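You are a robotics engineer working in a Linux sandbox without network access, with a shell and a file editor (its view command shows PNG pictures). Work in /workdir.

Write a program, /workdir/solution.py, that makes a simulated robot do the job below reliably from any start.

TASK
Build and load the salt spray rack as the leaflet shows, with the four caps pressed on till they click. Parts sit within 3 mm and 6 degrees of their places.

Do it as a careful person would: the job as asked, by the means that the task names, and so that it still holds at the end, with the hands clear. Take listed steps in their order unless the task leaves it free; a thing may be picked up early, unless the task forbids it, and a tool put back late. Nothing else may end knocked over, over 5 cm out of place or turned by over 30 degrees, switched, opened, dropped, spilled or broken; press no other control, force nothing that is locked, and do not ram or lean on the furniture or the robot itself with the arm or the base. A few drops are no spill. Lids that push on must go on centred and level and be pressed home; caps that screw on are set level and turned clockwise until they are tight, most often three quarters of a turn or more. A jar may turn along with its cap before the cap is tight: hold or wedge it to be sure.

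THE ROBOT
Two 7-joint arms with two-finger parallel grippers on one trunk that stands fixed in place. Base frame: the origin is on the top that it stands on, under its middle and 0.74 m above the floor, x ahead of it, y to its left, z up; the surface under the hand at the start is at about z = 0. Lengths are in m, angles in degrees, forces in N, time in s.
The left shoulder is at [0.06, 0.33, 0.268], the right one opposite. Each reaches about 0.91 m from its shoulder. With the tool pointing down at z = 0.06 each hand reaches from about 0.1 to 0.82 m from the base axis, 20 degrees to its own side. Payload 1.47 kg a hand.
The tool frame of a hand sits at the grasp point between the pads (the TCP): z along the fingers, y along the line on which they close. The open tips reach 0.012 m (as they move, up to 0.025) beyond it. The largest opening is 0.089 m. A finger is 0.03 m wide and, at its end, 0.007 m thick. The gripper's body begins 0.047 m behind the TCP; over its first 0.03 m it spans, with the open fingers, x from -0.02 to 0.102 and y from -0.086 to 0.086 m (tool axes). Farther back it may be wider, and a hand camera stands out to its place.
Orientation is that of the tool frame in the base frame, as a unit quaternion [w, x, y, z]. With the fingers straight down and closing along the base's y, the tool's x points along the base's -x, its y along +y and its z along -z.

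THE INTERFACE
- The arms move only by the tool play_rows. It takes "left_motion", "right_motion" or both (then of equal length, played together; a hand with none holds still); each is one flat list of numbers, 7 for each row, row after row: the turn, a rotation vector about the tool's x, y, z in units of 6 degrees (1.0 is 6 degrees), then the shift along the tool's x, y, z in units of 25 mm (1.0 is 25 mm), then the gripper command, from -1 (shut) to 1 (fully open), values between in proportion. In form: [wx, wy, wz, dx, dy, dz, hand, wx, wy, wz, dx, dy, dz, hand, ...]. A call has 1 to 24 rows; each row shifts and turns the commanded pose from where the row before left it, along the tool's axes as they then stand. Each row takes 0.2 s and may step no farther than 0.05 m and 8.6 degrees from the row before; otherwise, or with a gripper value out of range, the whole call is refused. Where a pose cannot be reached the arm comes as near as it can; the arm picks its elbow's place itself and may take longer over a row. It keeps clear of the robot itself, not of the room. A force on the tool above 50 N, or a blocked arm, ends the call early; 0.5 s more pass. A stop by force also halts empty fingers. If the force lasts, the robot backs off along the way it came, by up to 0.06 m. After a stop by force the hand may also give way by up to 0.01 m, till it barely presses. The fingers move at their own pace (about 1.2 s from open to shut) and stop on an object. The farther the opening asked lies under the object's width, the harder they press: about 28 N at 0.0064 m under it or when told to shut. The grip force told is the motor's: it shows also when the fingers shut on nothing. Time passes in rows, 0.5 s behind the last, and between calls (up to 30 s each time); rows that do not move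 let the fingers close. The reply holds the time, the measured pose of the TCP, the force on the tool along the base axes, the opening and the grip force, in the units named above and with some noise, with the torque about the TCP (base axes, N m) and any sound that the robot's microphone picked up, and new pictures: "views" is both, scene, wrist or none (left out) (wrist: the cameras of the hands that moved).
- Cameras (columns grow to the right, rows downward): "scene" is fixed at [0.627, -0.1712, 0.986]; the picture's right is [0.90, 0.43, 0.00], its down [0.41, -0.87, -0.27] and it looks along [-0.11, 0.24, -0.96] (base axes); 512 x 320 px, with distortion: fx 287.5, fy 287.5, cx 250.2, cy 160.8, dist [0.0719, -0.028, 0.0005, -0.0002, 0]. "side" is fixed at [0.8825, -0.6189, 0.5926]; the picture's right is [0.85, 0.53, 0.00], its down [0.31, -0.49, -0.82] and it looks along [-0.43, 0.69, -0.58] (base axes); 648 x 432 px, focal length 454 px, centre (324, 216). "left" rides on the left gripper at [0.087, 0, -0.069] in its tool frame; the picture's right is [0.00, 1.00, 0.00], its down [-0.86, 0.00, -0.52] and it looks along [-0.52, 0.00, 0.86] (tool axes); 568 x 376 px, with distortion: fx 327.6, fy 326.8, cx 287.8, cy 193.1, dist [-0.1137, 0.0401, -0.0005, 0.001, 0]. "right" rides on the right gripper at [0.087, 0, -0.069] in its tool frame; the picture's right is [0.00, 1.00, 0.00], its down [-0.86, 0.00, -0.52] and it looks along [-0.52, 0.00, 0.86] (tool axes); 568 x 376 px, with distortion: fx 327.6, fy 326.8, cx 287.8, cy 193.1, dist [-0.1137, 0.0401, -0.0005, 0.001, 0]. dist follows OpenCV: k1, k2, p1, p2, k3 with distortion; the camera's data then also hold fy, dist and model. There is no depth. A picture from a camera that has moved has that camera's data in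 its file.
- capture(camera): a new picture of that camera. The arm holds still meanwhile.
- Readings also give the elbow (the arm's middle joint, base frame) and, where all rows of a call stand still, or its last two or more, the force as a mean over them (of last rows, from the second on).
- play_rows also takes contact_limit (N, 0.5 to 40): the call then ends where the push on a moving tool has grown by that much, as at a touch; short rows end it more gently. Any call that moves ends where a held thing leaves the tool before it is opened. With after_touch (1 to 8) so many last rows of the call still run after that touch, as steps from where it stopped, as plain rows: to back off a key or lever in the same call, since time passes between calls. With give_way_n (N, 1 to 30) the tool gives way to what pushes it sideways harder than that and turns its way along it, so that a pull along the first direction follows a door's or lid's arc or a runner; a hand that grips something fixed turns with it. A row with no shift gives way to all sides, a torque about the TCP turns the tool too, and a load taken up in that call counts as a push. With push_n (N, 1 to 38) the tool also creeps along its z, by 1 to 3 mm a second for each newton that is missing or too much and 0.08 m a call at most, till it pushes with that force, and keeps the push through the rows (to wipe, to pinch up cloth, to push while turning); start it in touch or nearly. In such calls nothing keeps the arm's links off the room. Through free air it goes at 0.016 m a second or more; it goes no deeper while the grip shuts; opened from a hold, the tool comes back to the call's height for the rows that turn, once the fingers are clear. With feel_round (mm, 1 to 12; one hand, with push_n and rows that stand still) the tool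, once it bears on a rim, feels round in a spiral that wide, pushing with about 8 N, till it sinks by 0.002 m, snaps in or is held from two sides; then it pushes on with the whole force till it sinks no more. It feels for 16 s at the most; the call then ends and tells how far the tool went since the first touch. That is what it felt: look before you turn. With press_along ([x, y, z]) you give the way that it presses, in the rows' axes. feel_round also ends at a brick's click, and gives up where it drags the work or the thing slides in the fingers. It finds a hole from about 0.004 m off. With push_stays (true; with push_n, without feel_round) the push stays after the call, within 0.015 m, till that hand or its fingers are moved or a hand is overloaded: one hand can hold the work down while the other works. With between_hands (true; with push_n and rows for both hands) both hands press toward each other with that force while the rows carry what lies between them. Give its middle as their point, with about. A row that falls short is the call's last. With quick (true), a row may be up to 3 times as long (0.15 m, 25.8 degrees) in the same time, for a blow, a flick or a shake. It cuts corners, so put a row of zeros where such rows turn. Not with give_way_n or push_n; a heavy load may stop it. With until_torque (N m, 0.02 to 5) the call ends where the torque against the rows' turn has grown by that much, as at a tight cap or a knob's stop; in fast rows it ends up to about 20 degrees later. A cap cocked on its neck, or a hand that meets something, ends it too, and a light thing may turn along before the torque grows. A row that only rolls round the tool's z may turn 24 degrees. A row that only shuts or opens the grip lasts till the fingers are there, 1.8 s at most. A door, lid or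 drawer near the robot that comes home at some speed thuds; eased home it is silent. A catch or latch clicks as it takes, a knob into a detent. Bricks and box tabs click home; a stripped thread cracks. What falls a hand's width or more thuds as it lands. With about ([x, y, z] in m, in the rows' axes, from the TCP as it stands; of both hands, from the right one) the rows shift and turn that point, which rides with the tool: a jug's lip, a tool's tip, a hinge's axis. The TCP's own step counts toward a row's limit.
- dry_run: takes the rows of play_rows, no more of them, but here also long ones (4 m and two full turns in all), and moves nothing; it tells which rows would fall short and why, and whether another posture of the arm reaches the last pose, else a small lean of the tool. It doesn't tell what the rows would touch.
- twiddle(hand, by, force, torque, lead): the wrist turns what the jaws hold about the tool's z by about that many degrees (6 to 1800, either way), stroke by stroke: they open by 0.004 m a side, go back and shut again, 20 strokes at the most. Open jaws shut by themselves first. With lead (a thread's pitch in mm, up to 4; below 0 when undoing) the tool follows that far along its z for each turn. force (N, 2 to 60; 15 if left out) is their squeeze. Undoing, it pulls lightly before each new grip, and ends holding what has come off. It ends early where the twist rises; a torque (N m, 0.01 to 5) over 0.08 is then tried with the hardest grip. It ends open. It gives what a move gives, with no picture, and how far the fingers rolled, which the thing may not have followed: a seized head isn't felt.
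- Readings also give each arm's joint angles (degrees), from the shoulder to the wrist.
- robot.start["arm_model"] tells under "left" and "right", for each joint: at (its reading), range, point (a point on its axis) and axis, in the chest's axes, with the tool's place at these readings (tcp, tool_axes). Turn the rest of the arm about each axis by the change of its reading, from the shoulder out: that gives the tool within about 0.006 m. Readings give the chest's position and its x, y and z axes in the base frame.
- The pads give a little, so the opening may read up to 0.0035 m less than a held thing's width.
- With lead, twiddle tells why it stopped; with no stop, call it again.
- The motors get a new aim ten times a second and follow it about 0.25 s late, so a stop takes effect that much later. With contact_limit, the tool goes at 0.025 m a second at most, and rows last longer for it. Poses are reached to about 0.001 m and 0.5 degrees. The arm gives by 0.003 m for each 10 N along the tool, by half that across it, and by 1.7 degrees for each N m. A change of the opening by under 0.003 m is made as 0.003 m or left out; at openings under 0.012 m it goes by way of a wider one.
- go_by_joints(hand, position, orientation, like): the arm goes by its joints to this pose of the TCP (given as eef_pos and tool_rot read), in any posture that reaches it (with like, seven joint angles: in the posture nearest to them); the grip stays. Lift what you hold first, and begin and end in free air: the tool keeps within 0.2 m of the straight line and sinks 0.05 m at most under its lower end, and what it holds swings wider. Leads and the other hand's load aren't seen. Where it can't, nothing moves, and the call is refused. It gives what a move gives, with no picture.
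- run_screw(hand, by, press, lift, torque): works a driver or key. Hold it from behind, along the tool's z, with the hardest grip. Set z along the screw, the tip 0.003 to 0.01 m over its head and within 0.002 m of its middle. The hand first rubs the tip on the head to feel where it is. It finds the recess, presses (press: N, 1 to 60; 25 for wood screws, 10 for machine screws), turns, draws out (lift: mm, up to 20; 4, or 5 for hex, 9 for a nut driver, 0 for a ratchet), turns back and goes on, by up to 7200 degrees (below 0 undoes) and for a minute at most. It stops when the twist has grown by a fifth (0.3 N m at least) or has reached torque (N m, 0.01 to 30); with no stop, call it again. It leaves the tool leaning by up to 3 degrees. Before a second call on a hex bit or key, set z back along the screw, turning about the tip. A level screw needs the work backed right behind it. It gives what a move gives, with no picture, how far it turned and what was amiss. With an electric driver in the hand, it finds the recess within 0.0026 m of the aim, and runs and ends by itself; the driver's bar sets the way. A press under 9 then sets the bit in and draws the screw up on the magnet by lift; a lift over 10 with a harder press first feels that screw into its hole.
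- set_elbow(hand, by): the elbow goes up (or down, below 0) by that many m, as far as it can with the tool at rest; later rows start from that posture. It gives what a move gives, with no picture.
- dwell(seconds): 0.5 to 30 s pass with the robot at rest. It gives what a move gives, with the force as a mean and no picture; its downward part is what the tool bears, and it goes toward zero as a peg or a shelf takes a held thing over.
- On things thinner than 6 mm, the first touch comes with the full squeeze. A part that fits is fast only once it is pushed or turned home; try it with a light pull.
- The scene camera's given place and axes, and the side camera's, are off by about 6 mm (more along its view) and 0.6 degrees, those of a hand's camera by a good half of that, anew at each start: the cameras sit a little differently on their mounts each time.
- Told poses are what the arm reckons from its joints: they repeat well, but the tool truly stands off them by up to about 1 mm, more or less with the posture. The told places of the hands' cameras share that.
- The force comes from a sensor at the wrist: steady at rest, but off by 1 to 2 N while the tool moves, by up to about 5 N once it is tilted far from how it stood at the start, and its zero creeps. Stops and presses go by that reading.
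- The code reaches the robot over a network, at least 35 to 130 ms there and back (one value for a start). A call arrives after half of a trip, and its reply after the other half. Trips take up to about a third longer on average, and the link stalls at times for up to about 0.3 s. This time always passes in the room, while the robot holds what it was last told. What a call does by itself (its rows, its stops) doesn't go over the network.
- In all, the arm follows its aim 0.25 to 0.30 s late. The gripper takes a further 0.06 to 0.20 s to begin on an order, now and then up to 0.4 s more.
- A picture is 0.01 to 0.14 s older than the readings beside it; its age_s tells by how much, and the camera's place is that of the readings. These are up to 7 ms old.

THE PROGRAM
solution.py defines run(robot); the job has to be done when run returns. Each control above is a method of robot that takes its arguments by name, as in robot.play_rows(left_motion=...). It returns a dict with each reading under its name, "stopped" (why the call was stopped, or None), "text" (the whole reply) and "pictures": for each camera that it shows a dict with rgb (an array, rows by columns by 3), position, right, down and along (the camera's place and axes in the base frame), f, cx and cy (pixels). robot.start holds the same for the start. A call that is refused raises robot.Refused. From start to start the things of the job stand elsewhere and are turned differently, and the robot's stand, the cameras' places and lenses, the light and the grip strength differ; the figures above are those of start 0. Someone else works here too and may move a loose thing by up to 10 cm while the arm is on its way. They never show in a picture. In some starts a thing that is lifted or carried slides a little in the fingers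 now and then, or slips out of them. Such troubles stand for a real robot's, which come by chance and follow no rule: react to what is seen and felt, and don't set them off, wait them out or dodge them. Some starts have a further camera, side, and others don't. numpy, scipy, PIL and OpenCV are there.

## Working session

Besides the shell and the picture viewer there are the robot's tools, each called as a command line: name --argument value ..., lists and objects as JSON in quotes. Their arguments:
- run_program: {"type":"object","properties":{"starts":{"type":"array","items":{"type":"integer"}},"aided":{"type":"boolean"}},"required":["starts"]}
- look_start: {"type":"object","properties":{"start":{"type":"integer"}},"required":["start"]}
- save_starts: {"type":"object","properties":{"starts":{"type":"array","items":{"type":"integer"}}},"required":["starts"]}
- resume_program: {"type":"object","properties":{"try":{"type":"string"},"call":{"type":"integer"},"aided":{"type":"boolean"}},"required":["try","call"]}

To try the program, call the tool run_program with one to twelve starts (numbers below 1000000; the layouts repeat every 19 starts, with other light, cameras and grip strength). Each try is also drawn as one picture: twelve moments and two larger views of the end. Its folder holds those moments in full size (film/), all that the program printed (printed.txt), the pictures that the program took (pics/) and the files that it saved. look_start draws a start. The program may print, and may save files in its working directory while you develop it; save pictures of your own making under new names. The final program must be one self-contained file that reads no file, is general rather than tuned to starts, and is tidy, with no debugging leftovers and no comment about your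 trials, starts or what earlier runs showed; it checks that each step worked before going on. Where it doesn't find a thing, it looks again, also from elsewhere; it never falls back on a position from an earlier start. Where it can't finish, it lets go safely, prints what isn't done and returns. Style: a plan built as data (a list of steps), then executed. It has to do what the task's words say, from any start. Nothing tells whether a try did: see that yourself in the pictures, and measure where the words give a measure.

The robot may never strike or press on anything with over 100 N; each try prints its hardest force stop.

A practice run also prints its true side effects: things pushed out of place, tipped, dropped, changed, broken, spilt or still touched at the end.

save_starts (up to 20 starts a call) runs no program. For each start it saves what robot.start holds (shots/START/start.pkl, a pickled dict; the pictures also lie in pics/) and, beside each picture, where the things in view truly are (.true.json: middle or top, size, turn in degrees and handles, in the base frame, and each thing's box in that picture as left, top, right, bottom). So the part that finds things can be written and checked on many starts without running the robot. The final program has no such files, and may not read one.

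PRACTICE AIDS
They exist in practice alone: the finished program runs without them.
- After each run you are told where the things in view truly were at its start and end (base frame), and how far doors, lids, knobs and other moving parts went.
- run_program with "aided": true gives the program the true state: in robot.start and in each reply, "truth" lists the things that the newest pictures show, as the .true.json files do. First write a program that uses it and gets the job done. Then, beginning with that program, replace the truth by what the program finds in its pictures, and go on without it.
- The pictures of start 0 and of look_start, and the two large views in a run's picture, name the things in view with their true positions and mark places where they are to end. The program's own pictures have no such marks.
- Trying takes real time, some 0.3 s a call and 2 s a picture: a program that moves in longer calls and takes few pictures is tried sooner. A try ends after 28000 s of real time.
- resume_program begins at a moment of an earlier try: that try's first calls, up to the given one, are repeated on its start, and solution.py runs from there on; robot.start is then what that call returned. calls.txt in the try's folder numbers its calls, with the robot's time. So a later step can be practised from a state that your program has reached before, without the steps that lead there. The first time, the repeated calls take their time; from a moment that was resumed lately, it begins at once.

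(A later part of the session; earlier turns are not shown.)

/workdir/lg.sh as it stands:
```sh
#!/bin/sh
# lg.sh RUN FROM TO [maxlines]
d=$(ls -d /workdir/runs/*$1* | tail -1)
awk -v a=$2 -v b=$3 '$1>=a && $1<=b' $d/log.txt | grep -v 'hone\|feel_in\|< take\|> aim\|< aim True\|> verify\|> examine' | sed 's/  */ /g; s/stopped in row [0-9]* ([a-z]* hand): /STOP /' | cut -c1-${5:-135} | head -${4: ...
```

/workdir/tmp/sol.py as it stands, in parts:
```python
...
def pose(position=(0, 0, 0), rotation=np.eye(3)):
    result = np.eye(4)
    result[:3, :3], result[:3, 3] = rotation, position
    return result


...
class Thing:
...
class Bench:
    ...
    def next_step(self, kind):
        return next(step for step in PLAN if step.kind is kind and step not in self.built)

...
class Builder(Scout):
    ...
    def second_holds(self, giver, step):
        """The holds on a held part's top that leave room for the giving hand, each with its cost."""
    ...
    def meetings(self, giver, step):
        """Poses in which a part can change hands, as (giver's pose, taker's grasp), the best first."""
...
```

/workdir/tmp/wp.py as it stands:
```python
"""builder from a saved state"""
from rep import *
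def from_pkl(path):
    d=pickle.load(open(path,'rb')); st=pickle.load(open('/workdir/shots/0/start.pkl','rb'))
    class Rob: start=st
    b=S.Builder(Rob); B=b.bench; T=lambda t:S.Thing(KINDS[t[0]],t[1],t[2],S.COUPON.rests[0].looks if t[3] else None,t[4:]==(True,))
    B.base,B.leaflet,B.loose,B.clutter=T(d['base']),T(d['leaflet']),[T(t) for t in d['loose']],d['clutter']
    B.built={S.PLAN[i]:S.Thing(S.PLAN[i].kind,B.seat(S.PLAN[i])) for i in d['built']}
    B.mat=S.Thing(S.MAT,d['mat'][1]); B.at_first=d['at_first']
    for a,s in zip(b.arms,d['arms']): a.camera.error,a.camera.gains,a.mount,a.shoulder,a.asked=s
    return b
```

run_program --starts '[172,174,176,178,183,187]' --aided true

```text
start 172: the program ran to its end; ended at 940 s after 707 calls; force stops 0; side effects: none; picture: runs/025_start172/film.png
truly, at the start (base frame, m): steel coupon middle [0.395, 0.25, 0.045], turned 90.0 degrees; rack post middle [0.405, -0.23, 0.058], turned 90.0 degrees; rack post middle [0.405, -0.295, 0.058], turned 90.0 degrees; rack post middle [0.475, -0.23, 0.058], turned 90.0 degrees; rack post middle [0.475, -0.295, 0.058], turned 90.0 degrees; hanging rail middle [0.553, -0.05, 0.023], turned 90.0 degrees; yellow zinc specimen bolt middle [0.428, 0.117, 0.04], turned 167.0 degrees; black oxide specimen bolt middle [0.439, 0.192, 0.04], turned -38.0 degrees; hanging rail middle [0.615, -0.05, 0.023], turned 90.0 degrees; yellow zinc specimen bolt middle [0.606, 0.11, 0.04], turned 149.0 degrees; black oxide specimen bolt middle [0.629, 0.166, 0.04], turned -143.0 degrees; post cap middle [0.408, -0.387, 0.019], turned 106.0 degrees; post cap middle [0.574, -0.28, 0.019], turned 49.0 degrees; post cap middle [0.676, -0.313, 0.009], turned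 35.0 degrees; post cap middle [0.482, -0.383, 0.019], turned 66.0 degrees; rack base middle [0.44, -0.05, 0.029], turned 90.0 degrees
truly, at the end (base frame, m): steel coupon middle [0.44, -0.049, 0.069], turned 90.0 degrees; rack post middle [0.395, -0.145, 0.068], turned 93.0 degrees; rack post middle [0.395, 0.045, 0.068], turned -114.0 degrees; rack post middle [0.485, 0.045, 0.068], turned 98.0 degrees; rack post middle [0.486, -0.145, 0.068], turned 37.0 degrees; hanging rail middle [0.395, -0.05, 0.099], turned 90.0 degrees; yellow zinc specimen bolt middle [0.394, -0.004, 0.084], turned 151.0 degrees; black oxide specimen bolt middle [0.396, -0.095, 0.084], turned -91.0 degrees; hanging rail middle [0.485, -0.05, 0.099], turned 90.0 degrees; yellow zinc specimen bolt middle [0.485, -0.095, 0.084], turned 151.0 degrees; black oxide specimen bolt middle [0.486, -0.005, 0.084], turned -90.0 degrees; post cap middle [0.395, -0.145, 0.113], turned 106.0 degrees; post cap middle [0.486, -0.145, 0.113], turned 57.0 degrees; post cap middle [0.485, 0.045, 0.113], turned 15.0 degrees; post cap middle [0.395, 0.045, 0.113], turned -115.0 degrees; blue t-shirt middle [0.288, -0.522, 0.044], its own corners (two of the hem, then the upper outer ends) [[0.28, -0.428, 0.003], [0.306, -0.532, 0.002], [0.159, -0.441, 0.012], [0.347, -0.453, 0.001]], the middle of its top edge [0.256, -0.632, 0.005], 12% lying open
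The rack is built and loaded.
calls 707 pics 104 t 940.4 real 1386 []

start 174: the program ran to its end; ended at 1449 s after 1044 calls; force stops 0; side effects: none; picture: runs/025_start174/film.png
truly, at the start (base frame, m): steel coupon middle [0.345, 0.25, 0.045], turned 90.0 degrees; rack post middle [0.355, -0.23, 0.058], turned 90.0 degrees; rack post middle [0.355, -0.295, 0.058], turned 90.0 degrees; rack post middle [0.425, -0.23, 0.058], turned 90.0 degrees; rack post middle [0.425, -0.295, 0.058], turned 90.0 degrees; hanging rail middle [0.503, -0.05, 0.023], turned 90.0 degrees; yellow zinc specimen bolt middle [0.425, 0.13, 0.04], turned 90.0 degrees; black oxide specimen bolt middle [0.278, 0.263, 0.03], turned 173.0 degrees; hanging rail middle [0.565, -0.05, 0.023], turned 90.0 degrees; yellow zinc specimen bolt middle [0.618, 0.115, 0.03], turned -56.0 degrees; black oxide specimen bolt middle [0.452, 0.248, 0.04], turned -38.0 degrees; post cap middle [0.609, -0.245, 0.009], turned -12.0 degrees; post cap middle [0.614, -0.152, 0.009], turned -40.0 degrees; post cap middle [0.219, -0.353, 0.009], turned -162.0 degrees; post cap middle [0.613, -0.371, 0.011], turned 92.0 degrees; rack base middle [0.39, -0.05, 0.029], turned 90.0 degrees
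truly, at the end (base frame, m): steel coupon middle [0.391, -0.049, 0.069], turned 90.0 degrees; rack post middle [0.345, -0.145, 0.068], turned 3.0 degrees; rack post middle [0.345, 0.045, 0.068], turned -110.0 degrees; rack post middle [0.436, -0.145, 0.068], turned 101.0 degrees; rack post middle [0.436, 0.045, 0.068], turned -94.0 degrees; hanging rail middle [0.345, -0.051, 0.099], turned 90.0 degrees; yellow zinc specimen bolt middle [0.435, -0.095, 0.084], turned 90.0 degrees; black oxide specimen bolt middle [0.345, -0.096, 0.084], turned 90.0 degrees; hanging rail middle [0.436, -0.05, 0.099], turned 90.0 degrees; yellow zinc specimen bolt middle [0.346, -0.006, 0.084], turned 151.0 degrees; black oxide specimen bolt middle [0.436, -0.005, 0.084], turned 30.0 degrees; post cap middle [0.346, -0.145, 0.113], turned -68.0 degrees; post cap middle [0.345, 0.045, 0.113], turned 93.0 degrees; post cap middle [0.436, 0.045, 0.113], turned -80.0 degrees; post cap middle [0.436, -0.145, 0.113], turned 54.0 degrees; blue t-shirt middle [0.238, -0.522, 0.044], its own corners (two of the hem, then the upper outer ends) [[0.23, -0.428, 0.003], [0.256, -0.532, 0.002], [0.109, -0.441, 0.012], [0.297, -0.453, 0.001]], the middle of its top edge [0.206, -0.632, 0.005], 12% lying open
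The rack is built and loaded.
calls 1044 pics 161 t 1448.6 real 1881 ['87:injected coupon', '139:the hands find no place to meet', '345:injected post', '513:the rail left the fingers', '845:the yellow bolt is not where it was']

start 176: the program ran to its end; ended at 1000 s after 775 calls; force stops 0; side effects: none; picture: runs/025_start176/film.png
truly, at the start (base frame, m): steel coupon middle [0.395, 0.2, 0.045], turned 90.0 degrees; rack post middle [0.405, -0.28, 0.058], turned 90.0 degrees; rack post middle [0.405, -0.345, 0.058], turned 90.0 degrees; rack post middle [0.475, -0.28, 0.058], turned 90.0 degrees; rack post middle [0.475, -0.345, 0.058], turned 90.0 degrees; hanging rail middle [0.553, -0.1, 0.023], turned 90.0 degrees; yellow zinc specimen bolt middle [0.438, 0.063, 0.04], turned 78.0 degrees; black oxide specimen bolt middle [0.32, 0.157, 0.01], turned 178.0 degrees; hanging rail middle [0.615, -0.1, 0.023], turned 90.0 degrees; yellow zinc specimen bolt middle [0.353, 0.279, 0.03], turned 95.0 degrees; black oxide specimen bolt middle [0.576, 0.216, 0.04], turned -69.0 degrees; post cap middle [0.541, -0.366, 0.019], turned -126.0 degrees; post cap middle [0.674, -0.156, 0.009], turned -121.0 degrees; post cap middle [0.373, -0.415, 0.019], turned -116.0 degrees; post cap middle [0.628, -0.306, 0.019], turned -28.0 degrees; salt spray rack leaflet middle [0.23, -0.11, 0.133], turned 90.0 degrees
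truly, at the end (base frame, m): steel coupon middle [0.44, -0.099, 0.069], turned -90.0 degrees; rack post middle [0.395, -0.195, 0.068], turned 96.0 degrees; rack post middle [0.485, -0.195, 0.068], turned -10.0 degrees; rack post middle [0.395, -0.005, 0.068], turned -129.0 degrees; rack post middle [0.485, -0.005, 0.068], turned -160.0 degrees; hanging rail middle [0.396, -0.101, 0.099], turned 90.0 degrees; yellow zinc specimen bolt middle [0.485, -0.146, 0.084], turned 91.0 degrees; black oxide specimen bolt middle [0.485, -0.056, 0.084], turned -90.0 degrees; hanging rail middle [0.486, -0.101, 0.099], turned 90.0 degrees; yellow zinc specimen bolt middle [0.396, -0.056, 0.084], turned 30.0 degrees; black oxide specimen bolt middle [0.396, -0.145, 0.084], turned -150.0 degrees; post cap middle [0.395, -0.005, 0.113], turned 52.0 degrees; post cap middle [0.485, -0.005, 0.113], turned -43.0 degrees; post cap middle [0.395, -0.195, 0.113], turned -95.0 degrees; post cap middle [0.485, -0.195, 0.113], turned -30.0 degrees; blue t-shirt middle [0.288, -0.572, 0.044], its own corners (two of the hem, then the upper outer ends) [[0.28, -0.478, 0.003], [0.306, -0.582, 0.002], [0.159, -0.491, 0.012], [0.347, -0.503, 0.001]], the middle of its top edge [0.256, -0.682, 0.005], 12% lying open
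The rack is built and loaded.
calls 775 pics 129 t 1000.4 real 1336 ['253:injected rail', '505:injected cap']

start 178: the program ran to its end; ended at 1691 s after 1139 calls; force stops 0; side effects: none; picture: runs/025_start178/film.png
truly, at the start (base frame, m): steel coupon middle [0.395, 0.3, 0.045], turned 90.0 degrees; rack post middle [0.405, -0.18, 0.058], turned 90.0 degrees; rack post middle [0.405, -0.245, 0.058], turned 90.0 degrees; rack post middle [0.475, -0.18, 0.058], turned 90.0 degrees; rack post middle [0.475, -0.245, 0.058], turned 90.0 degrees; hanging rail middle [0.553, 0.0, 0.023], turned 90.0 degrees; yellow zinc specimen bolt middle [0.407, 0.163, 0.04], turned -55.0 degrees; black oxide specimen bolt middle [0.427, 0.39, 0.01], turned 19.0 degrees; hanging rail middle [0.615, 0.0, 0.023], turned 90.0 degrees; yellow zinc specimen bolt middle [0.675, 0.007, 0.03], turned -67.0 degrees; black oxide specimen bolt middle [0.653, 0.21, 0.03], turned 130.0 degrees; post cap middle [0.673, -0.063, 0.009], turned 88.0 degrees; post cap middle [0.549, -0.301, 0.019], turned 100.0 degrees; post cap middle [0.49, -0.337, 0.019], turned 139.0 degrees; post cap middle [0.678, -0.142, 0.009], turned 166.0 degrees; salt spray rack leaflet middle [0.241, 0.03, 0.133], turned 91.0 degrees
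truly, at the end (base frame, m): steel coupon middle [0.441, 0.0, 0.069], turned 90.0 degrees; rack post middle [0.395, -0.095, 0.068], turned 93.0 degrees; rack post middle [0.395, 0.095, 0.068], turned -130.0 degrees; rack post middle [0.485, 0.095, 0.068], turned 99.0 degrees; rack post middle [0.485, -0.095, 0.068], turned -15.0 degrees; hanging rail middle [0.395, 0.001, 0.099], turned 90.0 degrees; yellow zinc specimen bolt middle [0.395, 0.046, 0.084], turned 88.0 degrees; black oxide specimen bolt middle [0.486, 0.046, 0.084], turned -91.0 degrees; hanging rail middle [0.486, 0.001, 0.099], turned 90.0 degrees; yellow zinc specimen bolt middle [0.486, -0.044, 0.084], turned -150.0 degrees; black oxide specimen bolt middle [0.396, -0.044, 0.084], turned 29.0 degrees; post cap middle [0.485, 0.095, 0.113], turned 89.0 degrees; post cap middle [0.395, 0.095, 0.113], turned -135.0 degrees; post cap middle [0.395, -0.095, 0.113], turned 41.0 degrees; post cap middle [0.485, -0.095, 0.113], turned 162.0 degrees; blue t-shirt middle [0.288, -0.472, 0.044], its own corners (two of the hem, then the upper outer ends) [[0.28, -0.378, 0.003], [0.306, -0.482, 0.002], [0.159, -0.391, 0.012], [0.347, -0.403, 0.001]], the middle of its top edge [0.256, -0.582, 0.005], 12% lying open
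The rack is built and loaded.
calls 1139 pics 221 t 1690.9 real 1915 ['204:injected post', '254:the post is not where it was', '264:the post is not where it was', '313:no place to look from', '323:the post is not where it was', '348:the post is not where it was', '371:the post is not where it was', '381:the post is not where it was', '407:the post is not where it was', '416:the post is not where it was', '416:a post is nowhere to be seen', '429:the post is not where it was']

start 183: the program ran to its end; ended at 1408 s after 1004 calls; force stops 0; side effects: none; picture: runs/025_start183/film.png
truly, at the start (base frame, m): steel coupon middle [0.445, 0.25, 0.045], turned 90.0 degrees; rack post middle [0.455, -0.23, 0.058], turned 90.0 degrees; rack post middle [0.455, -0.295, 0.058], turned 90.0 degrees; rack post middle [0.525, -0.23, 0.058], turned 90.0 degrees; rack post middle [0.525, -0.295, 0.058], turned 90.0 degrees; hanging rail middle [0.603, -0.05, 0.023], turned 90.0 degrees; yellow zinc specimen bolt middle [0.525, 0.13, 0.04], turned 90.0 degrees; black oxide specimen bolt middle [0.431, 0.134, 0.04], turned 35.0 degrees; hanging rail middle [0.665, -0.05, 0.023], turned 90.0 degrees; yellow zinc specimen bolt middle [0.58, 0.165, 0.04], turned -119.0 degrees; black oxide specimen bolt middle [0.451, 0.18, 0.04], turned -170.0 degrees; post cap middle [0.648, -0.243, 0.019], turned -173.0 degrees; post cap middle [0.536, -0.357, 0.019], turned 67.0 degrees; post cap middle [0.457, -0.34, 0.019], turned 41.0 degrees; post cap middle [0.722, 0.051, 0.009], turned 50.0 degrees; salt spray rack leaflet middle [0.286, -0.042, 0.133], turned 89.0 degrees
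truly, at the end (base frame, m): steel coupon middle [0.49, -0.05, 0.069], turned 90.0 degrees; rack post middle [0.445, -0.145, 0.068], turned 66.0 degrees; rack post middle [0.445, 0.045, 0.068], turned 138.0 degrees; rack post middle [0.535, -0.145, 0.068], turned 98.0 degrees; rack post middle [0.535, 0.045, 0.068], turned 103.0 degrees; hanging rail middle [0.446, -0.05, 0.099], turned 90.0 degrees; yellow zinc specimen bolt middle [0.535, -0.096, 0.084], turned 90.0 degrees; black oxide specimen bolt middle [0.446, -0.095, 0.084], turned -32.0 degrees; hanging rail middle [0.536, -0.05, 0.099], turned 90.0 degrees; yellow zinc specimen bolt middle [0.445, -0.005, 0.084], turned -88.0 degrees; black oxide specimen bolt middle [0.536, -0.006, 0.084], turned -93.0 degrees; post cap middle [0.535, -0.145, 0.113], turned 83.0 degrees; post cap middle [0.445, 0.045, 0.113], turned -112.0 degrees; post cap middle [0.445, -0.145, 0.113], turned -88.0 degrees; post cap middle [0.535, 0.045, 0.113], turned 135.0 degrees; blue t-shirt middle [0.338, -0.522, 0.044], its own corners (two of the hem, then the upper outer ends) [[0.33, -0.428, 0.003], [0.356, -0.532, 0.002], [0.209, -0.441, 0.012], [0.397, -0.453, 0.001]], the middle of its top edge [0.306, -0.632, 0.005], 12% lying open
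The rack is built and loaded.
calls 1004 pics 178 t 1408.2 real 1717 ['121:injected post', '264:injected post', '316:the post is not where it was', '484:injected rail', '706:injected black bolt', '754:the black bolt is not where it was', '765:the black bolt is not where it was', '774:the black bolt is not where it was']

start 187: the program ran to its end; ended at 1145 s after 790 calls; force stops 0; side effects: none; picture: runs/025_start187/film.png
truly, at the start (base frame, m): steel coupon middle [0.445, 0.2, 0.045], turned 90.0 degrees; rack post middle [0.455, -0.28, 0.058], turned 90.0 degrees; rack post middle [0.455, -0.345, 0.058], turned 90.0 degrees; rack post middle [0.525, -0.28, 0.058], turned 90.0 degrees; rack post middle [0.525, -0.345, 0.058], turned 90.0 degrees; hanging rail middle [0.603, -0.1, 0.023], turned 90.0 degrees; yellow zinc specimen bolt middle [0.472, 0.078, 0.04], turned 48.0 degrees; black oxide specimen bolt middle [0.485, 0.205, 0.04], turned 162.0 degrees; hanging rail middle [0.665, -0.1, 0.023], turned 90.0 degrees; yellow zinc specimen bolt middle [0.719, 0.049, 0.03], turned -157.0 degrees; black oxide specimen bolt middle [0.463, 0.277, 0.01], turned 10.0 degrees; post cap middle [0.438, -0.432, 0.019], turned 48.0 degrees; post cap middle [0.649, -0.372, 0.019], turned -100.0 degrees; post cap middle [0.587, -0.295, 0.019], turned 152.0 degrees; post cap middle [0.707, -0.011, 0.009], turned -170.0 degrees; salt spray rack leaflet middle [0.28, -0.084, 0.133], turned 90.0 degrees
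truly, at the end (base frame, m): steel coupon middle [0.49, -0.1, 0.069], turned 90.0 degrees; rack post middle [0.446, -0.195, 0.068], turned 101.0 degrees; rack post middle [0.535, -0.004, 0.068], turned 72.0 degrees; rack post middle [0.535, -0.194, 0.068], turned 99.0 degrees; rack post middle [0.445, -0.005, 0.068], turned -129.0 degrees; hanging rail middle [0.445, -0.1, 0.099], turned 90.0 degrees; yellow zinc specimen bolt middle [0.445, -0.055, 0.084], turned 29.0 degrees; black oxide specimen bolt middle [0.445, -0.145, 0.084], turned 90.0 degrees; hanging rail middle [0.535, -0.099, 0.099], turned 90.0 degrees; yellow zinc specimen bolt middle [0.534, -0.144, 0.084], turned 150.0 degrees; black oxide specimen bolt middle [0.535, -0.053, 0.084], turned -30.0 degrees; post cap middle [0.446, -0.195, 0.113], turned 47.0 degrees; post cap middle [0.535, -0.194, 0.113], turned -175.0 degrees; post cap middle [0.445, -0.005, 0.113], turned -47.0 degrees; post cap middle [0.535, -0.004, 0.113], turned 173.0 degrees; blue t-shirt middle [0.338, -0.572, 0.044], its own corners (two of the hem, then the upper outer ends) [[0.33, -0.478, 0.003], [0.356, -0.582, 0.002], [0.209, -0.491, 0.012], [0.397, -0.503, 0.001]], the middle of its top edge [0.306, -0.682, 0.005], 12% lying open
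The rack is built and loaded.
calls 790 pics 122 t 1144.9 real 1515 ['130:injected post', '168:injected post', '276:there is no room to take the post']
```

```bash
cd /workdir && ./lg.sh 025_start178 200 560 110 260
```

```text
 200 close_on True right top/0 w21.6 F27.5 off[ 0.4 0. -0.1] tw-42
 201 > insert right far right post into the base
 204 . r [485.5 -94.4 207.5] F [0.7, -0.5, -0.2] w 0.0304 thud 
 204 INJECTED DROP post [ 475.4 -235.9 178. ]
 204 !! insert injected post
 204 > mend injected post
 205 sight far right post into the base [] post[485.7 -95. 68. ] t0 s0.00 off [-0. 0. 0.]
 211 sight far right post into the base [v208, v211] post[486.1 -91.5 68.6] t1 s0.04 off [0.5 3.5 0.6]
 211 > find_rack
 221 track base [v214, v218, v221] d[ 0.7 -0. 0. ] r[-0. 0.1 -0.1] s0.87
 221 carry_rack base[441.4 -0. 22. ] t0 s0.51 by [ 0.7 -0. 0. ] yaw -0.11
 221 < find_rack [v214, v218, v221] 
 230 sight far right post into the base [v224, v227, v230] post[489. -92.8 67.6] t1 s0.07 off [ 2.8 2.3 -0.4]
 230 > hunt post [489. -92.8 67.6]
 240 set_elbow right
 241 likenesses [v233, v236, v241] [post[ 476.5 -228. 27.9] t129 s0.45, post[387.3 -76.4 105.1] t4 s0.26, post[359.2 1.3 21. ] t90 s0.01] TRUTH [ 475. -173. 58.] t10 | [ 476. -202. 55.] t27
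 254 !! examine the post is not where it was
 264 !! examine the post is not where it was
 270 set_elbow right
 275 likenesses [v267, v271, v275] [post[ 476.7 -227. 24.3] t125 s0.38, post[345. 120.7 10.6] t90 s0.02] TRUTH [ 475. -173. 58.] t10 | [ 476. -202. 55.] t27
 284 set_elbow right
 310 likenesses [v278, v281, v285, v289, v292] [post[198.5 232.3 10.5] t90 s0.39, post[395.8 313.4 19.5] t90 s0.36, post[ 476.2 -207.3 58.7] t8 s0.31] TRUTH [ 475. -173. 58.] t10 | [ 476. -202. 55.] t27
 311 dry left hand would fall short: row 15, 16 (row 15: the arm would meet the robot's body; short by 0.038 m and 0.0 degrees; no clear posture reaches the last pose from here)
 311 travel NO WAY left P[138.4 260.9 173.6]
 312 dry left hand would fall short: row 21 (row 21: the arm would meet the robot's body; short by 0.109 m and 0.0 degrees; no clear posture reaches the last pose from here)
 312 travel NO WAY left P[152.2 284.3 172.3]
 313 dry left hand would fall short: row 22, 23 (row 22: the arm would meet the robot's body; short by 0.005 m and 5.0 degrees; no clear posture reaches the last pose from here)
 313 travel NO WAY left P[150.2 275.3 174.3]
 313 !! examine no place to look from
 323 !! examine the post is not where it was
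 337 likenesses [v326, v329, v334, v337] [post[ 406.5 -178.6 17.7] t139 s0.55, post[ 487. -199.9 61.5] t29 s0.30, post[463.8 189.8 17.3] t39 s0.04] TRUTH [ 475. -173. 58.] t10 | [ 476. -202. 55.] t27
 347 set_elbow right
 348 !! examine the post is not where it was
 361 likenesses [v351, v354, v358, v361] [post[ 477.2 -214.3 39.5] t136 s0.31, post[528.9 -86.7 44.2] t86 s0.28, post[594.9 -87.9 97.7] t66 s0.23] TRUTH [ 475. -173. 58.] t10 | [ 476. -202. 55.] t27
 371 !! examine the post is not where it was
 381 !! examine the post is not where it was
 397 likenesses [v387, v390, v393, v397] [post[397.2 315.2 18.9] t90 s0.41, post[489. 242.6 48. ] t155 s0.36, post[560.6 178.2 39.8] t15 s0.17] TRUTH [ 475. -173. 58.] t10 | [ 476. -202. 55.] t27
 407 !! examine the post is not where it was
 416 !! examine the post is not where it was
 416 !! hunt a post is nowhere to be seen
 416 > mend a post is nowhere to be seen
 416 > attempt far right post into the base
 429 !! examine the post is not where it was
 429 > mend the post is not where it was
 429 > hunt post [ 475.8 -180.8 58.2]
 437 set_elbow right
 441 likenesses [v432, v438, v441] [post[ 476.9 -202.4 54.5] t27 s0.92, post[ 475. -172.1 57.2] t10 s0.58] TRUTH [ 475. -173. 58.] t10 | [ 476. -202. 55.] t27
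 447 < examine post[ 476.8 -202.7 54.4] t26 s0.88
 447 > attempt far right post into the base
 454 < examine post[ 477. -202.5 54.3] t27 s0.97
 454 > take post[ 477. -202.5 54.3] t27 s0.97
 454 choose_pick 1.5 right top/0 c0.0 w22 open38 way[-0.1 0.1 1. ]
 459 track post [v459] d[ 0.3 0.1 -0. ] r[-0.1 0. -0.4] s0.55
 461 . r [ 477.7 -189.5 80.8] F [0.6, -0.5, -0.2] w 0.038 
 463 close_on True right top/0 w22.0 F27.6 off[ 1.6 0.3 -0.5] tw-37
 464 > insert right far right post into the base
 469 track post [v469] d[-0. 0.3 -2.5] r[-0.1 -0.6 0. ] s0.74
 469 carry_rack base[441.3 -0.8 22. ] t0 s0.51 by [-0.1 -0.8 0. ] yaw -0.11
 470 . r [484.8 -94.4 113.7] F [0.5, -0.3, -0.5] w 0.0216 
 474 > lower right far right post into the base
 475 . r [485.4 -94.5 108.7] F [-0.9, -0.2, 0.3] w 0.0216 STOP the force on the to
 475 < lower False 
 476 . r [482.1 -95.6 97.8] F [0.3, 0.1, 0.2] w 0.0216 STOP it sank and bears a
 476 > lower right far right post into the base
 477 . r [482.1 -95.5 97.8] F [0.0, -0.5, 0.1] w 0.0216 STOP the force on the to
 477 < lower True 
 477 < insert True 
 480 sight far right post into the base [v480] post[485.9 -95.5 68.1] t0 s0.89 off [-0.2 0.4 0.1]
 480 > attempt far left post into the base
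 480 sight far left post into the base [] post[486.5 94.1 68. ] t0 s0.00 off [ 0. -0. 0.]
 486 set_elbow right
 487 sight far left post into the base [v483, v487] post[487.2 93.8 67.7] t0 s0.10 off [ 0.7 -0.3 -0.3]
 487 > find_rack
 500 track base [v490, v497, v500] d[0. 0.8 0.4] r[-0. 0.1 0.2] s0.72
 500 carry_rack base[441.4 -0. 22. ] t0 s0.51 by [0. 0.8 0.4] yaw 0.06
 500 < find_rack [v490, v497, v500] 
 510 sight far left post into the base [v504, v507, v510] post[488.4 96.2 68. ] t2 s0.13 off [ 2.1 1.2 -0. ]
 510 > hunt post [488.4 96.2 68. ]
 520 likenesses [v513, v516, v520] [post[346.4 217.2 113.1] t131 s0.13, post[407.2 187.1 121.9] t166 s0.13, post[383.6 34.1 44.1] t90 s0.05] TRUTH [ 478. -173. 58.] t11
 530 likenesses [v523, v526, v530] [post[386.8 313. 6.9] t64 s0.59, post[ 467.5 -122.6 98. ] t170 s0.20, post[453.7 264.9 90.1] t126 s0.11] TRUTH [ 478. -173. 58.] t11
 544 !! examine the post is not where it was
 556 !! examine the post is not where it was
```

```bash
cd /workdir && ./lg.sh 025_start174 87 200 45 200 | grep -v "sight\|set_elbow\|carry_rack"; echo ------; ./lg.sh 025_start174 820 880 20 230| grep -v "sight\|set_elbow\|carry_rack"; echo -----; ./lg.sh 025_start187 168 330 60 200 | grep -v "sight\|set_elbow\|carry_rack\|  \. "
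```

```text
 87 . l [384.2 -5. 201. ] F [0.5, 0.5, -0.2] w 0.0108 thud 
 87 INJECTED DROP coupon [361.6 137.1 165.1]
 87 !! insert injected coupon
 87 > mend injected coupon
 88 > hunt coupon [384.5 -4.7 166.3]
 99 likenesses [v91, v94, v99] [coupon[382.5 135.6 27.3] t64 s0.80, coupon[295.5 110.8 45.2] t1 s0.38, coupon[359.6 82.5 45.1] t0 s0.14] TRUTH [383. 135. 26.] t66
 110 < examine coupon[383.3 137.5 23. ] t65 s0.85
 110 > attempt coupon into the slot
 126 < examine coupon[382.9 135.7 27.9] t65 s0.76
 126 > take coupon[382.9 135.7 27.9] t65 s0.76
 126 choose_pick 4.4 left foot/-12 c0.5 w50 open66 way[-0. -0. 1.]
 130 track coupon [v130] d[-0.8 -0.2 -0.6] r[-0. -0. -0.4] s0.61
 135 . l [367.1 135.6 35.6] F [0.3, -0.1, 0.2] w 0.066 
 137 . l [367.1 132.3 36.6] F [-2.4, -3.5, 7.7] w 0.0499 
 138 . l [367.2 132.4 36.6] F [-1.8, -5.1, 6.6] w 0.0499 
 138 close_on True left foot/-12 w49.9 F27.8 off[ 0.4 -3.6 0.9] tw-35
 139 > hand_over left coupon into the slot
 139 !! hand_over the hands find no place to meet
 139 > mend the hands find no place to meet
 139 > set_down left
 143 . l [324.6 138.8 59.2] F [-8.5, 7.5, 24.1] w 0.0499 
 144 . l [324.3 139.8 59.5] F [-0.6, 0.1, 0.7] w 0.0499 STOP the force on the too
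 146 > attempt coupon into the slot
 153 < examine coupon[344.5 147.5 18.8] t88 s0.65
 153 > take coupon[344.5 147.5 18.8] t88 s0.65
 153 choose_pick 8.4 left spare/0 c0.0 w70 open86 way[-0. 0. 1.]
 157 track coupon [v157] d[ 0.2 1.4 -0.3] r[-0.2 0. 0.4] s0.71
 162 . l [344.6 153.4 34.2] F [0.2, -0.2, 0.2] w 0.0859 
 164 . l [344. 154.2 32.2] F [-19.9, 10.7, 42.1] w 0.0701 
 165 . l [344. 154.2 32.2] F [-20.6, 10.6, 42.4] w 0.0701 
 165 close_on True left spare/0 w70.1 F27.9 off[ 1.1 -0.5 -1.1] tw73
 166 > set_down left
 171 . l [520.3 285.1 33.7] F [0.2, -0.3, 0.7] w 0.0701 STOP the force on the too
 173 > attempt coupon into the slot
 184 < examine coupon[520.1 277.9 12.3] t88 s0.62
 184 > take coupon[520.1 277.9 12.3] t88 s0.62
 184 choose_pick 4.3 left foot/0 c0.7 w50 open66 way[-0. -0. 1.]
 189 track coupon [v189] d[-0.7 0.1 -0.4] r[ 0. -0. 0.1] s0.79
 194 . l [507.8 279. 32. ] F [0.3, -0.2, 0.3] w 0.066 
 196 . l [508.3 277.9 33.8] F [-4.0, -1.2, 12.9] w 0.0499 
 197 . l [508.5 277.9 33.8] F [-2.9, -0.9, 11.3] w 0.0499 
 197 close_on True left foot/0 w49.9 F27.5 off[-1.9 -0.6 2.2] tw-4
 198 > hand_over left coupon into the slot
------
 821 close_on True left top/0 w24.0 F27.7 off[-0.1 0.7 0.8] tw20
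 822 > insert left black bolt into the near rail
 826 track black bolt [v826] d[-0.1 -0.2 2. ] r[ 0.1 -1.3 -0. ] s0.63
 827 . l [345.3 -94. 185.6] F [0.1, -0.1, -1.1] w 0.024 
 831 > lower left black bolt into the near rail
 832 . l [346.5 -95.2 131.5] F [0.4, -0.1, -0.2] w 0.024 STOP the force on the to
 832 < lower True 
 832 < insert True 
 835 > attempt yellow bolt into the near rail
 845 !! examine the yellow bolt is not where it was
 845 > mend the yellow bolt is not where it was
 845 > hunt yellow bolt [425.2 130.1 40.1]
 859 likenesses [v850, v854, v859] [yellow bolt[351.5 115.2 20.9] t86 s0.81, yellow bolt[397.5 139. 89.8] t96 s0.15] TRUTH [351. 115. 20.] t85 | [283. 439. 18.] t0
 868 < examine yellow bolt[351.1 115.3 19.7] t82 s0.64
 868 > attempt yellow bolt into the near rail
 875 < examine yellow bolt[617.8 116.1 29.7] t1 s0.66
 875 > take yellow bolt[617.8 116.1 29.7] t1 s0.66
-----
 168 INJECTED DROP post [ 452.6 -262.9 157.5]
 168 !! insert injected post
 168 > mend injected post
 169 > hunt post [ 453. -242.5 178.3]
 178 likenesses [v172, v175, v178] [post[ 498.9 -266.2 21.2] t90 s0.93] TRUTH [ 499. -266. 21.] t90
 188 < examine post[ 499.2 -266. 21.7] t90 s0.92
 188 > inspect
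 188 > find_rack
 200 track base [v193, v197, v200] d[ 0.3 -0.1 -0. ] r[0. 0.1 0.1] s0.84
 200 < find_rack [v193, v197, v200] 
 200 > attempt near left post into the base
 206 < examine post[ 524.9 -344.2 57.3] t0 s0.92
 206 > take post[ 524.9 -344.2 57.3] t0 s0.92
 206 choose_pick 0.5 right top/0 c0.0 w22 open38 way[-0. -0. 1.]
 210 track post [v210] d[0.2 0.1 0.2] r[ 0. -0. 1.] s0.88
 215 . r [ 524.5 -344.2 86.2] F [0.2, 0.1, -0.2] w 0.038 
 217 close_on True right top/0 w22.1 F27.9 off[ 0.4 -0.6 -1. ] tw49
 218 > insert right near left post into the base
 223 track post [v223] d[ 0.1 -0.2 0.3] r[ 0.1 -0.3 -0. ] s0.61
 224 . r [445.9 -4.5 114.9] F [0.3, -0.1, -0.5] w 0.0221 
 228 > lower right near left post into the base
 229 . r [444.9 -5.5 96.8] F [0.0, -0.9, 0.5] w 0.0221 STOP the force on the t
 229 < lower True 
 229 < insert True 
 232 > attempt far right post into the base
 238 < examine post[ 525. -279.6 57.5] t0 s0.92
 238 > take post[ 525. -279.6 57.5] t0 s0.92
 238 choose_pick 0.5 right top/0 c0.0 w22 open38 way[-0. -0. 1.]
 242 track post [v242] d[ 0.1 -0. 0.2] r[-0. 0. 0.8] s0.88
 247 . r [ 524.5 -279.6 87.4] F [0.5, 0.3, 0.2] w 0.0384 
 249 close_on True right top/0 w21.6 F28.2 off[ 0.3 -0.5 0. ] tw59
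 250 > insert right far right post into the base
 255 track post [v255] d[-0.2 0.2 0.1] r[-0.2 -1.2 0. ] s0.86
 256 . r [ 533.8 -193.7 116.6] F [0.1, 0.2, -0.6] w 0.0216 
 260 > lower right far right post into the base
 261 . r [ 534.4 -193.3 110. ] F [-0.3, -0.1, 0.2] w 0.0216 STOP the force on the to
 261 < lower False 
 262 . r [ 535.6 -194. 97.9] F [0.1, -0.2, 0.3] w 0.0216 STOP it sank and bears a
 262 > lower right far right post into the base
 263 . r [ 535.6 -194. 97.9] F [0.4, -0.2, 0.4] w 0.0216 STOP the force on the to
 263 < lower True 
 263 < insert True 
 266 > attempt far left post into the base
 276 < examine post[ 499.1 -266. 21.6] t90 s0.90
 276 > take post[ 499.1 -266. 21.6] t90 s0.90
 276 !! take there is no room to take the post
 276 > mend there is no room to take the post
 276 > attempt far left post into the base
 284 < examine post[ 499.2 -265.7 21.8] t90 s0.99
 284 > take post[ 499.2 -265.7 21.8] t90 s0.99
 284 choose_pick 14.5 right spare/0 c1.2 w22 open38 way[ 0.2 -0.1 1. ]
 290 track post [v290] d[-0.1 -0.9 0. ] r[ 0. -0. 0.] s0.86
 295 . r [ 489. -291.1 43. ] F [0.5, 0.0, 0.0] w 0.0384 
```

```bash
cd /workdir/tmp && cat > t41.py <<'E'
from wp import *
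b=from_pkl(sorted(glob.glob('../runs/025_start174/b_*.pkl'))[0]); giver=b.arms[1]
for kind in (S.COUPON,S.POST,S.RAIL,S.CAP,S.BLACK_BOLT):
    step=b.bench.next_step(kind); seen=set()
    for g in kind.grasps:
        if g.role!='foot': continue
        key=(round(g.width*1e3),g.lean,round(g.cost,2),round(float(g.pose[2,2]),2),round(float(g.pose[2,0]),2),round(float(g.pose[2,3])*1e3))
        if key in seen: continue
        seen.add(key); giver.held=S.Thing(kind,S.inv(g.pose)); giver.grasp=g; giver.readings['left_opening']=g.width
        h=list(b.second_holds(giver,step)); m=list(S.islice(b.meetings(giver,step),1))
        print(kind.name,key,len(h),f'{min([c for _,c in h],default=-1):.1f}',len(m))
E
OMP_NUM_THREADS=1 python t41.py
```

```text
coupon (50, -24, 0.96, 0.41, -0.91, -18) 2 0.2 1
coupon (50, -24, 1.66, 0.41, -0.91, -20) 2 0.0 1
coupon (50, -12, 0.48, 0.21, -0.98, -15) 2 0.2 1
coupon (50, -12, 1.18, 0.21, -0.98, -16) 2 0.1 1
coupon (50, 0, 0.0, 0.0, -1.0, -12) 2 0.2 1
coupon (50, 0, 0.7, 0.0, -1.0, -12) 2 0.2 1
coupon (50, 12, 0.48, -0.21, -0.98, -9) 2 0.6 1
coupon (50, 12, 1.18, -0.21, -0.98, -8) 2 0.6 1
coupon (50, 24, 0.96, -0.41, -0.91, -6) 0 -1.0 0
coupon (50, 24, 1.66, -0.41, -0.91, -4) 2 1.5 1
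coupon (50, -24, 0.96, -0.41, 0.91, -6) 0 -1.0 0
coupon (50, -24, 1.66, -0.41, 0.91, -4) 0 -1.0 0
coupon (50, -12, 0.48, -0.21, 0.98, -9) 0 -1.0 0
coupon (50, -12, 1.18, -0.21, 0.98, -8) 2 0.7 1
coupon (50, 0, 0.0, 0.0, 1.0, -12) 2 0.1 1
coupon (50, 0, 0.7, 0.0, 1.0, -12) 2 0.1 1
coupon (50, 12, 0.48, 0.21, 0.98, -15) 2 0.2 1
coupon (50, 12, 1.18, 0.21, 0.98, -16) 2 0.1 1
coupon (50, 24, 0.96, 0.41, 0.91, -18) 2 0.4 1
coupon (50, 24, 1.66, 0.41, 0.91, -20) 2 0.1 1
post (22, -24, 0.96, 0.41, -0.91, -26) 24 0.0 1
post (22, -24, 1.66, 0.41, -0.91, -27) 24 0.0 1
post (22, -12, 0.48, 0.21, -0.98, -22) 24 0.0 1
post (22, -12, 1.18, 0.21, -0.98, -23) 24 0.0 1
post (22, 0, 0.0, 0.0, -1.0, -18) 24 0.1 1
post (22, 0, 0.7, 0.0, -1.0, -18) 24 0.1 1
post (22, 12, 0.48, -0.21, -0.98, -14) 24 0.5 1
post (22, 12, 1.18, -0.21, -0.98, -13) 24 0.5 1
post (22, 24, 0.96, -0.41, -0.91, -10) 0 -1.0 0
post (22, 24, 1.66, -0.41, -0.91, -9) 0 -1.0 0
post (22, -24, 0.96, -0.41, 0.91, -10) 0 -1.0 0
post (22, -24, 1.66, -0.41, 0.91, -9) 0 -1.0 0
post (22, -12, 0.48, -0.21, 0.98, -14) 12 0.6 1
post (22, -12, 1.18, -0.21, 0.98, -13) 12 0.6 1
post (22, 0, 0.0, 0.0, 1.0, -18) 22 0.1 1
post (22, 0, 0.7, 0.0, 1.0, -18) 22 0.1 1
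post (22, 12, 0.48, 0.21, 0.98, -22) 24 0.0 1
post (22, 12, 1.18, 0.21, 0.98, -23) 24 0.0 1
post (22, 24, 0.96, 0.41, 0.91, -26) 24 0.0 1
post (22, 24, 1.66, 0.41, 0.91, -27) 24 0.0 1
rail (10, -24, 0.96, 0.0, 0.0, 0) 4 0.0 1
rail (10, -12, 0.48, 0.0, 0.0, 0) 4 0.0 1
rail (10, 0, 0.0, 0.0, 0.0, 0) 4 2.0 1
rail (10, 12, 0.48, 0.0, 0.0, 0) 0 -1.0 0
rail (10, 24, 0.96, 0.0, 0.0, 0) 0 -1.0 0
cap (21, -24, 0.96, 0.91, 0.41, -25) 0 -1.0 0
cap (21, -12, 0.48, 0.98, 0.21, -27) 24 1.9 1
cap (21, 0, 0.0, 1.0, 0.0, -27) 48 1.2 1
cap (21, 12, 0.48, 0.98, -0.21, -27) 24 2.0 1
cap (21, 24, 0.96, 0.91, -0.41, -25) 0 -1.0 0
cap (21, -24, 0.96, 0.41, -0.91, -23) 30 0.5 1
cap (21, -24, 1.66, 0.41, -0.91, -24) 34 0.4 1
cap (21, -12, 0.48, 0.21, -0.98, -20) 30 0.7 1
cap (21, -12, 1.18, 0.21, -0.98, -21) 32 0.7 1
cap (21, 0, 0.0, 0.0, -1.0, -17) 48 1.2 1
cap (21, 0, 0.7, 0.0, -1.0, -17) 48 1.2 1
cap (21, 12, 0.48, -0.21, -0.98, -13) 10 2.7 1
cap (21, 12, 1.18, -0.21, -0.98, -12) 6 2.8 1
cap (21, 24, 0.96, -0.41, -0.91, -9) 0 -1.0 0
cap (21, 24, 1.66, -0.41, -0.91, -8) 0 -1.0 0
cap (21, -24, 0.96, -0.41, 0.91, -9) 0 -1.0 0
cap (21, -24, 1.66, -0.41, 0.91, -8) 0 -1.0 0
cap (21, -12, 0.48, -0.21, 0.98, -13) 2 2.9 1
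cap (21, -12, 1.18, -0.21, 0.98, -12) 4 2.9 1
cap (21, 0, 0.0, 0.0, 1.0, -17) 42 1.2 1
cap (21, 0, 0.7, 0.0, 1.0, -17) 42 1.2 1
cap (21, 12, 0.48, 0.21, 0.98, -20) 28 0.7 1
cap (21, 12, 1.18, 0.21, 0.98, -21) 32 0.7 1
cap (21, 24, 0.96, 0.41, 0.91, -23) 30 0.5 1
cap (21, 24, 1.66, 0.41, 0.91, -24) 32 0.5 1
black bolt (16, -24, 0.96, 0.91, 0.41, -28) 6 0.0 1
black bolt (16, -12, 0.48, 0.98, 0.21, -29) 6 0.0 1
black bolt (16, 0, 0.0, 1.0, 0.0, -30) 6 0.0 1
black bolt (16, 12, 0.48, 0.98, -0.21, -29) 6 0.0 1
black bolt (16, 24, 0.96, 0.91, -0.41, -28) 6 0.0 1
black bolt (16, -24, 0.96, 0.41, -0.91, -15) 6 0.0 1
black bolt (16, -24, 1.66, 0.41, -0.91, -16) 6 0.0 1
black bolt (16, -12, 0.48, 0.21, -0.98, -11) 6 0.0 1
black bolt (16, -12, 1.18, 0.21, -0.98, -12) 6 0.0 1
black bolt (16, 0, 0.0, 0.0, -1.0, -7) 6 0.0 1
black bolt (16, 0, 0.7, 0.0, -1.0, -7) 6 0.0 1
black bolt (16, 12, 0.48, -0.21, -0.98, -3) 6 0.3 1
black bolt (16, 12, 1.18, -0.21, -0.98, -2) 6 0.3 1
black bolt (16, 24, 0.96, -0.41, -0.91, 1) 2 1.6 1
black bolt (16, 24, 1.66, -0.41, -0.91, 2) 2 1.5 1
black bolt (16, -24, 0.96, -0.41, 0.91, 1) 0 -1.0 0
black bolt (16, -24, 1.66, -0.41, 0.91, 2) 0 -1.0 0
black bolt (16, -12, 0.48, -0.21, 0.98, -3) 3 0.6 1
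black bolt (16, -12, 1.18, -0.21, 0.98, -2) 3 0.4 1
black bolt (16, 0, 0.0, 0.0, 1.0, -7) 6 0.0 1
black bolt (16, 0, 0.7, 0.0, 1.0, -7) 6 0.0 1
black bolt (16, 12, 0.48, 0.21, 0.98, -11) 6 0.0 1
black bolt (16, 12, 1.18, 0.21, 0.98, -12) 6 0.0 1
black bolt (16, 24, 0.96, 0.41, 0.91, -15) 6 0.0 1
black bolt (16, 24, 1.66, 0.41, 0.91, -16) 6 0.0 1
```

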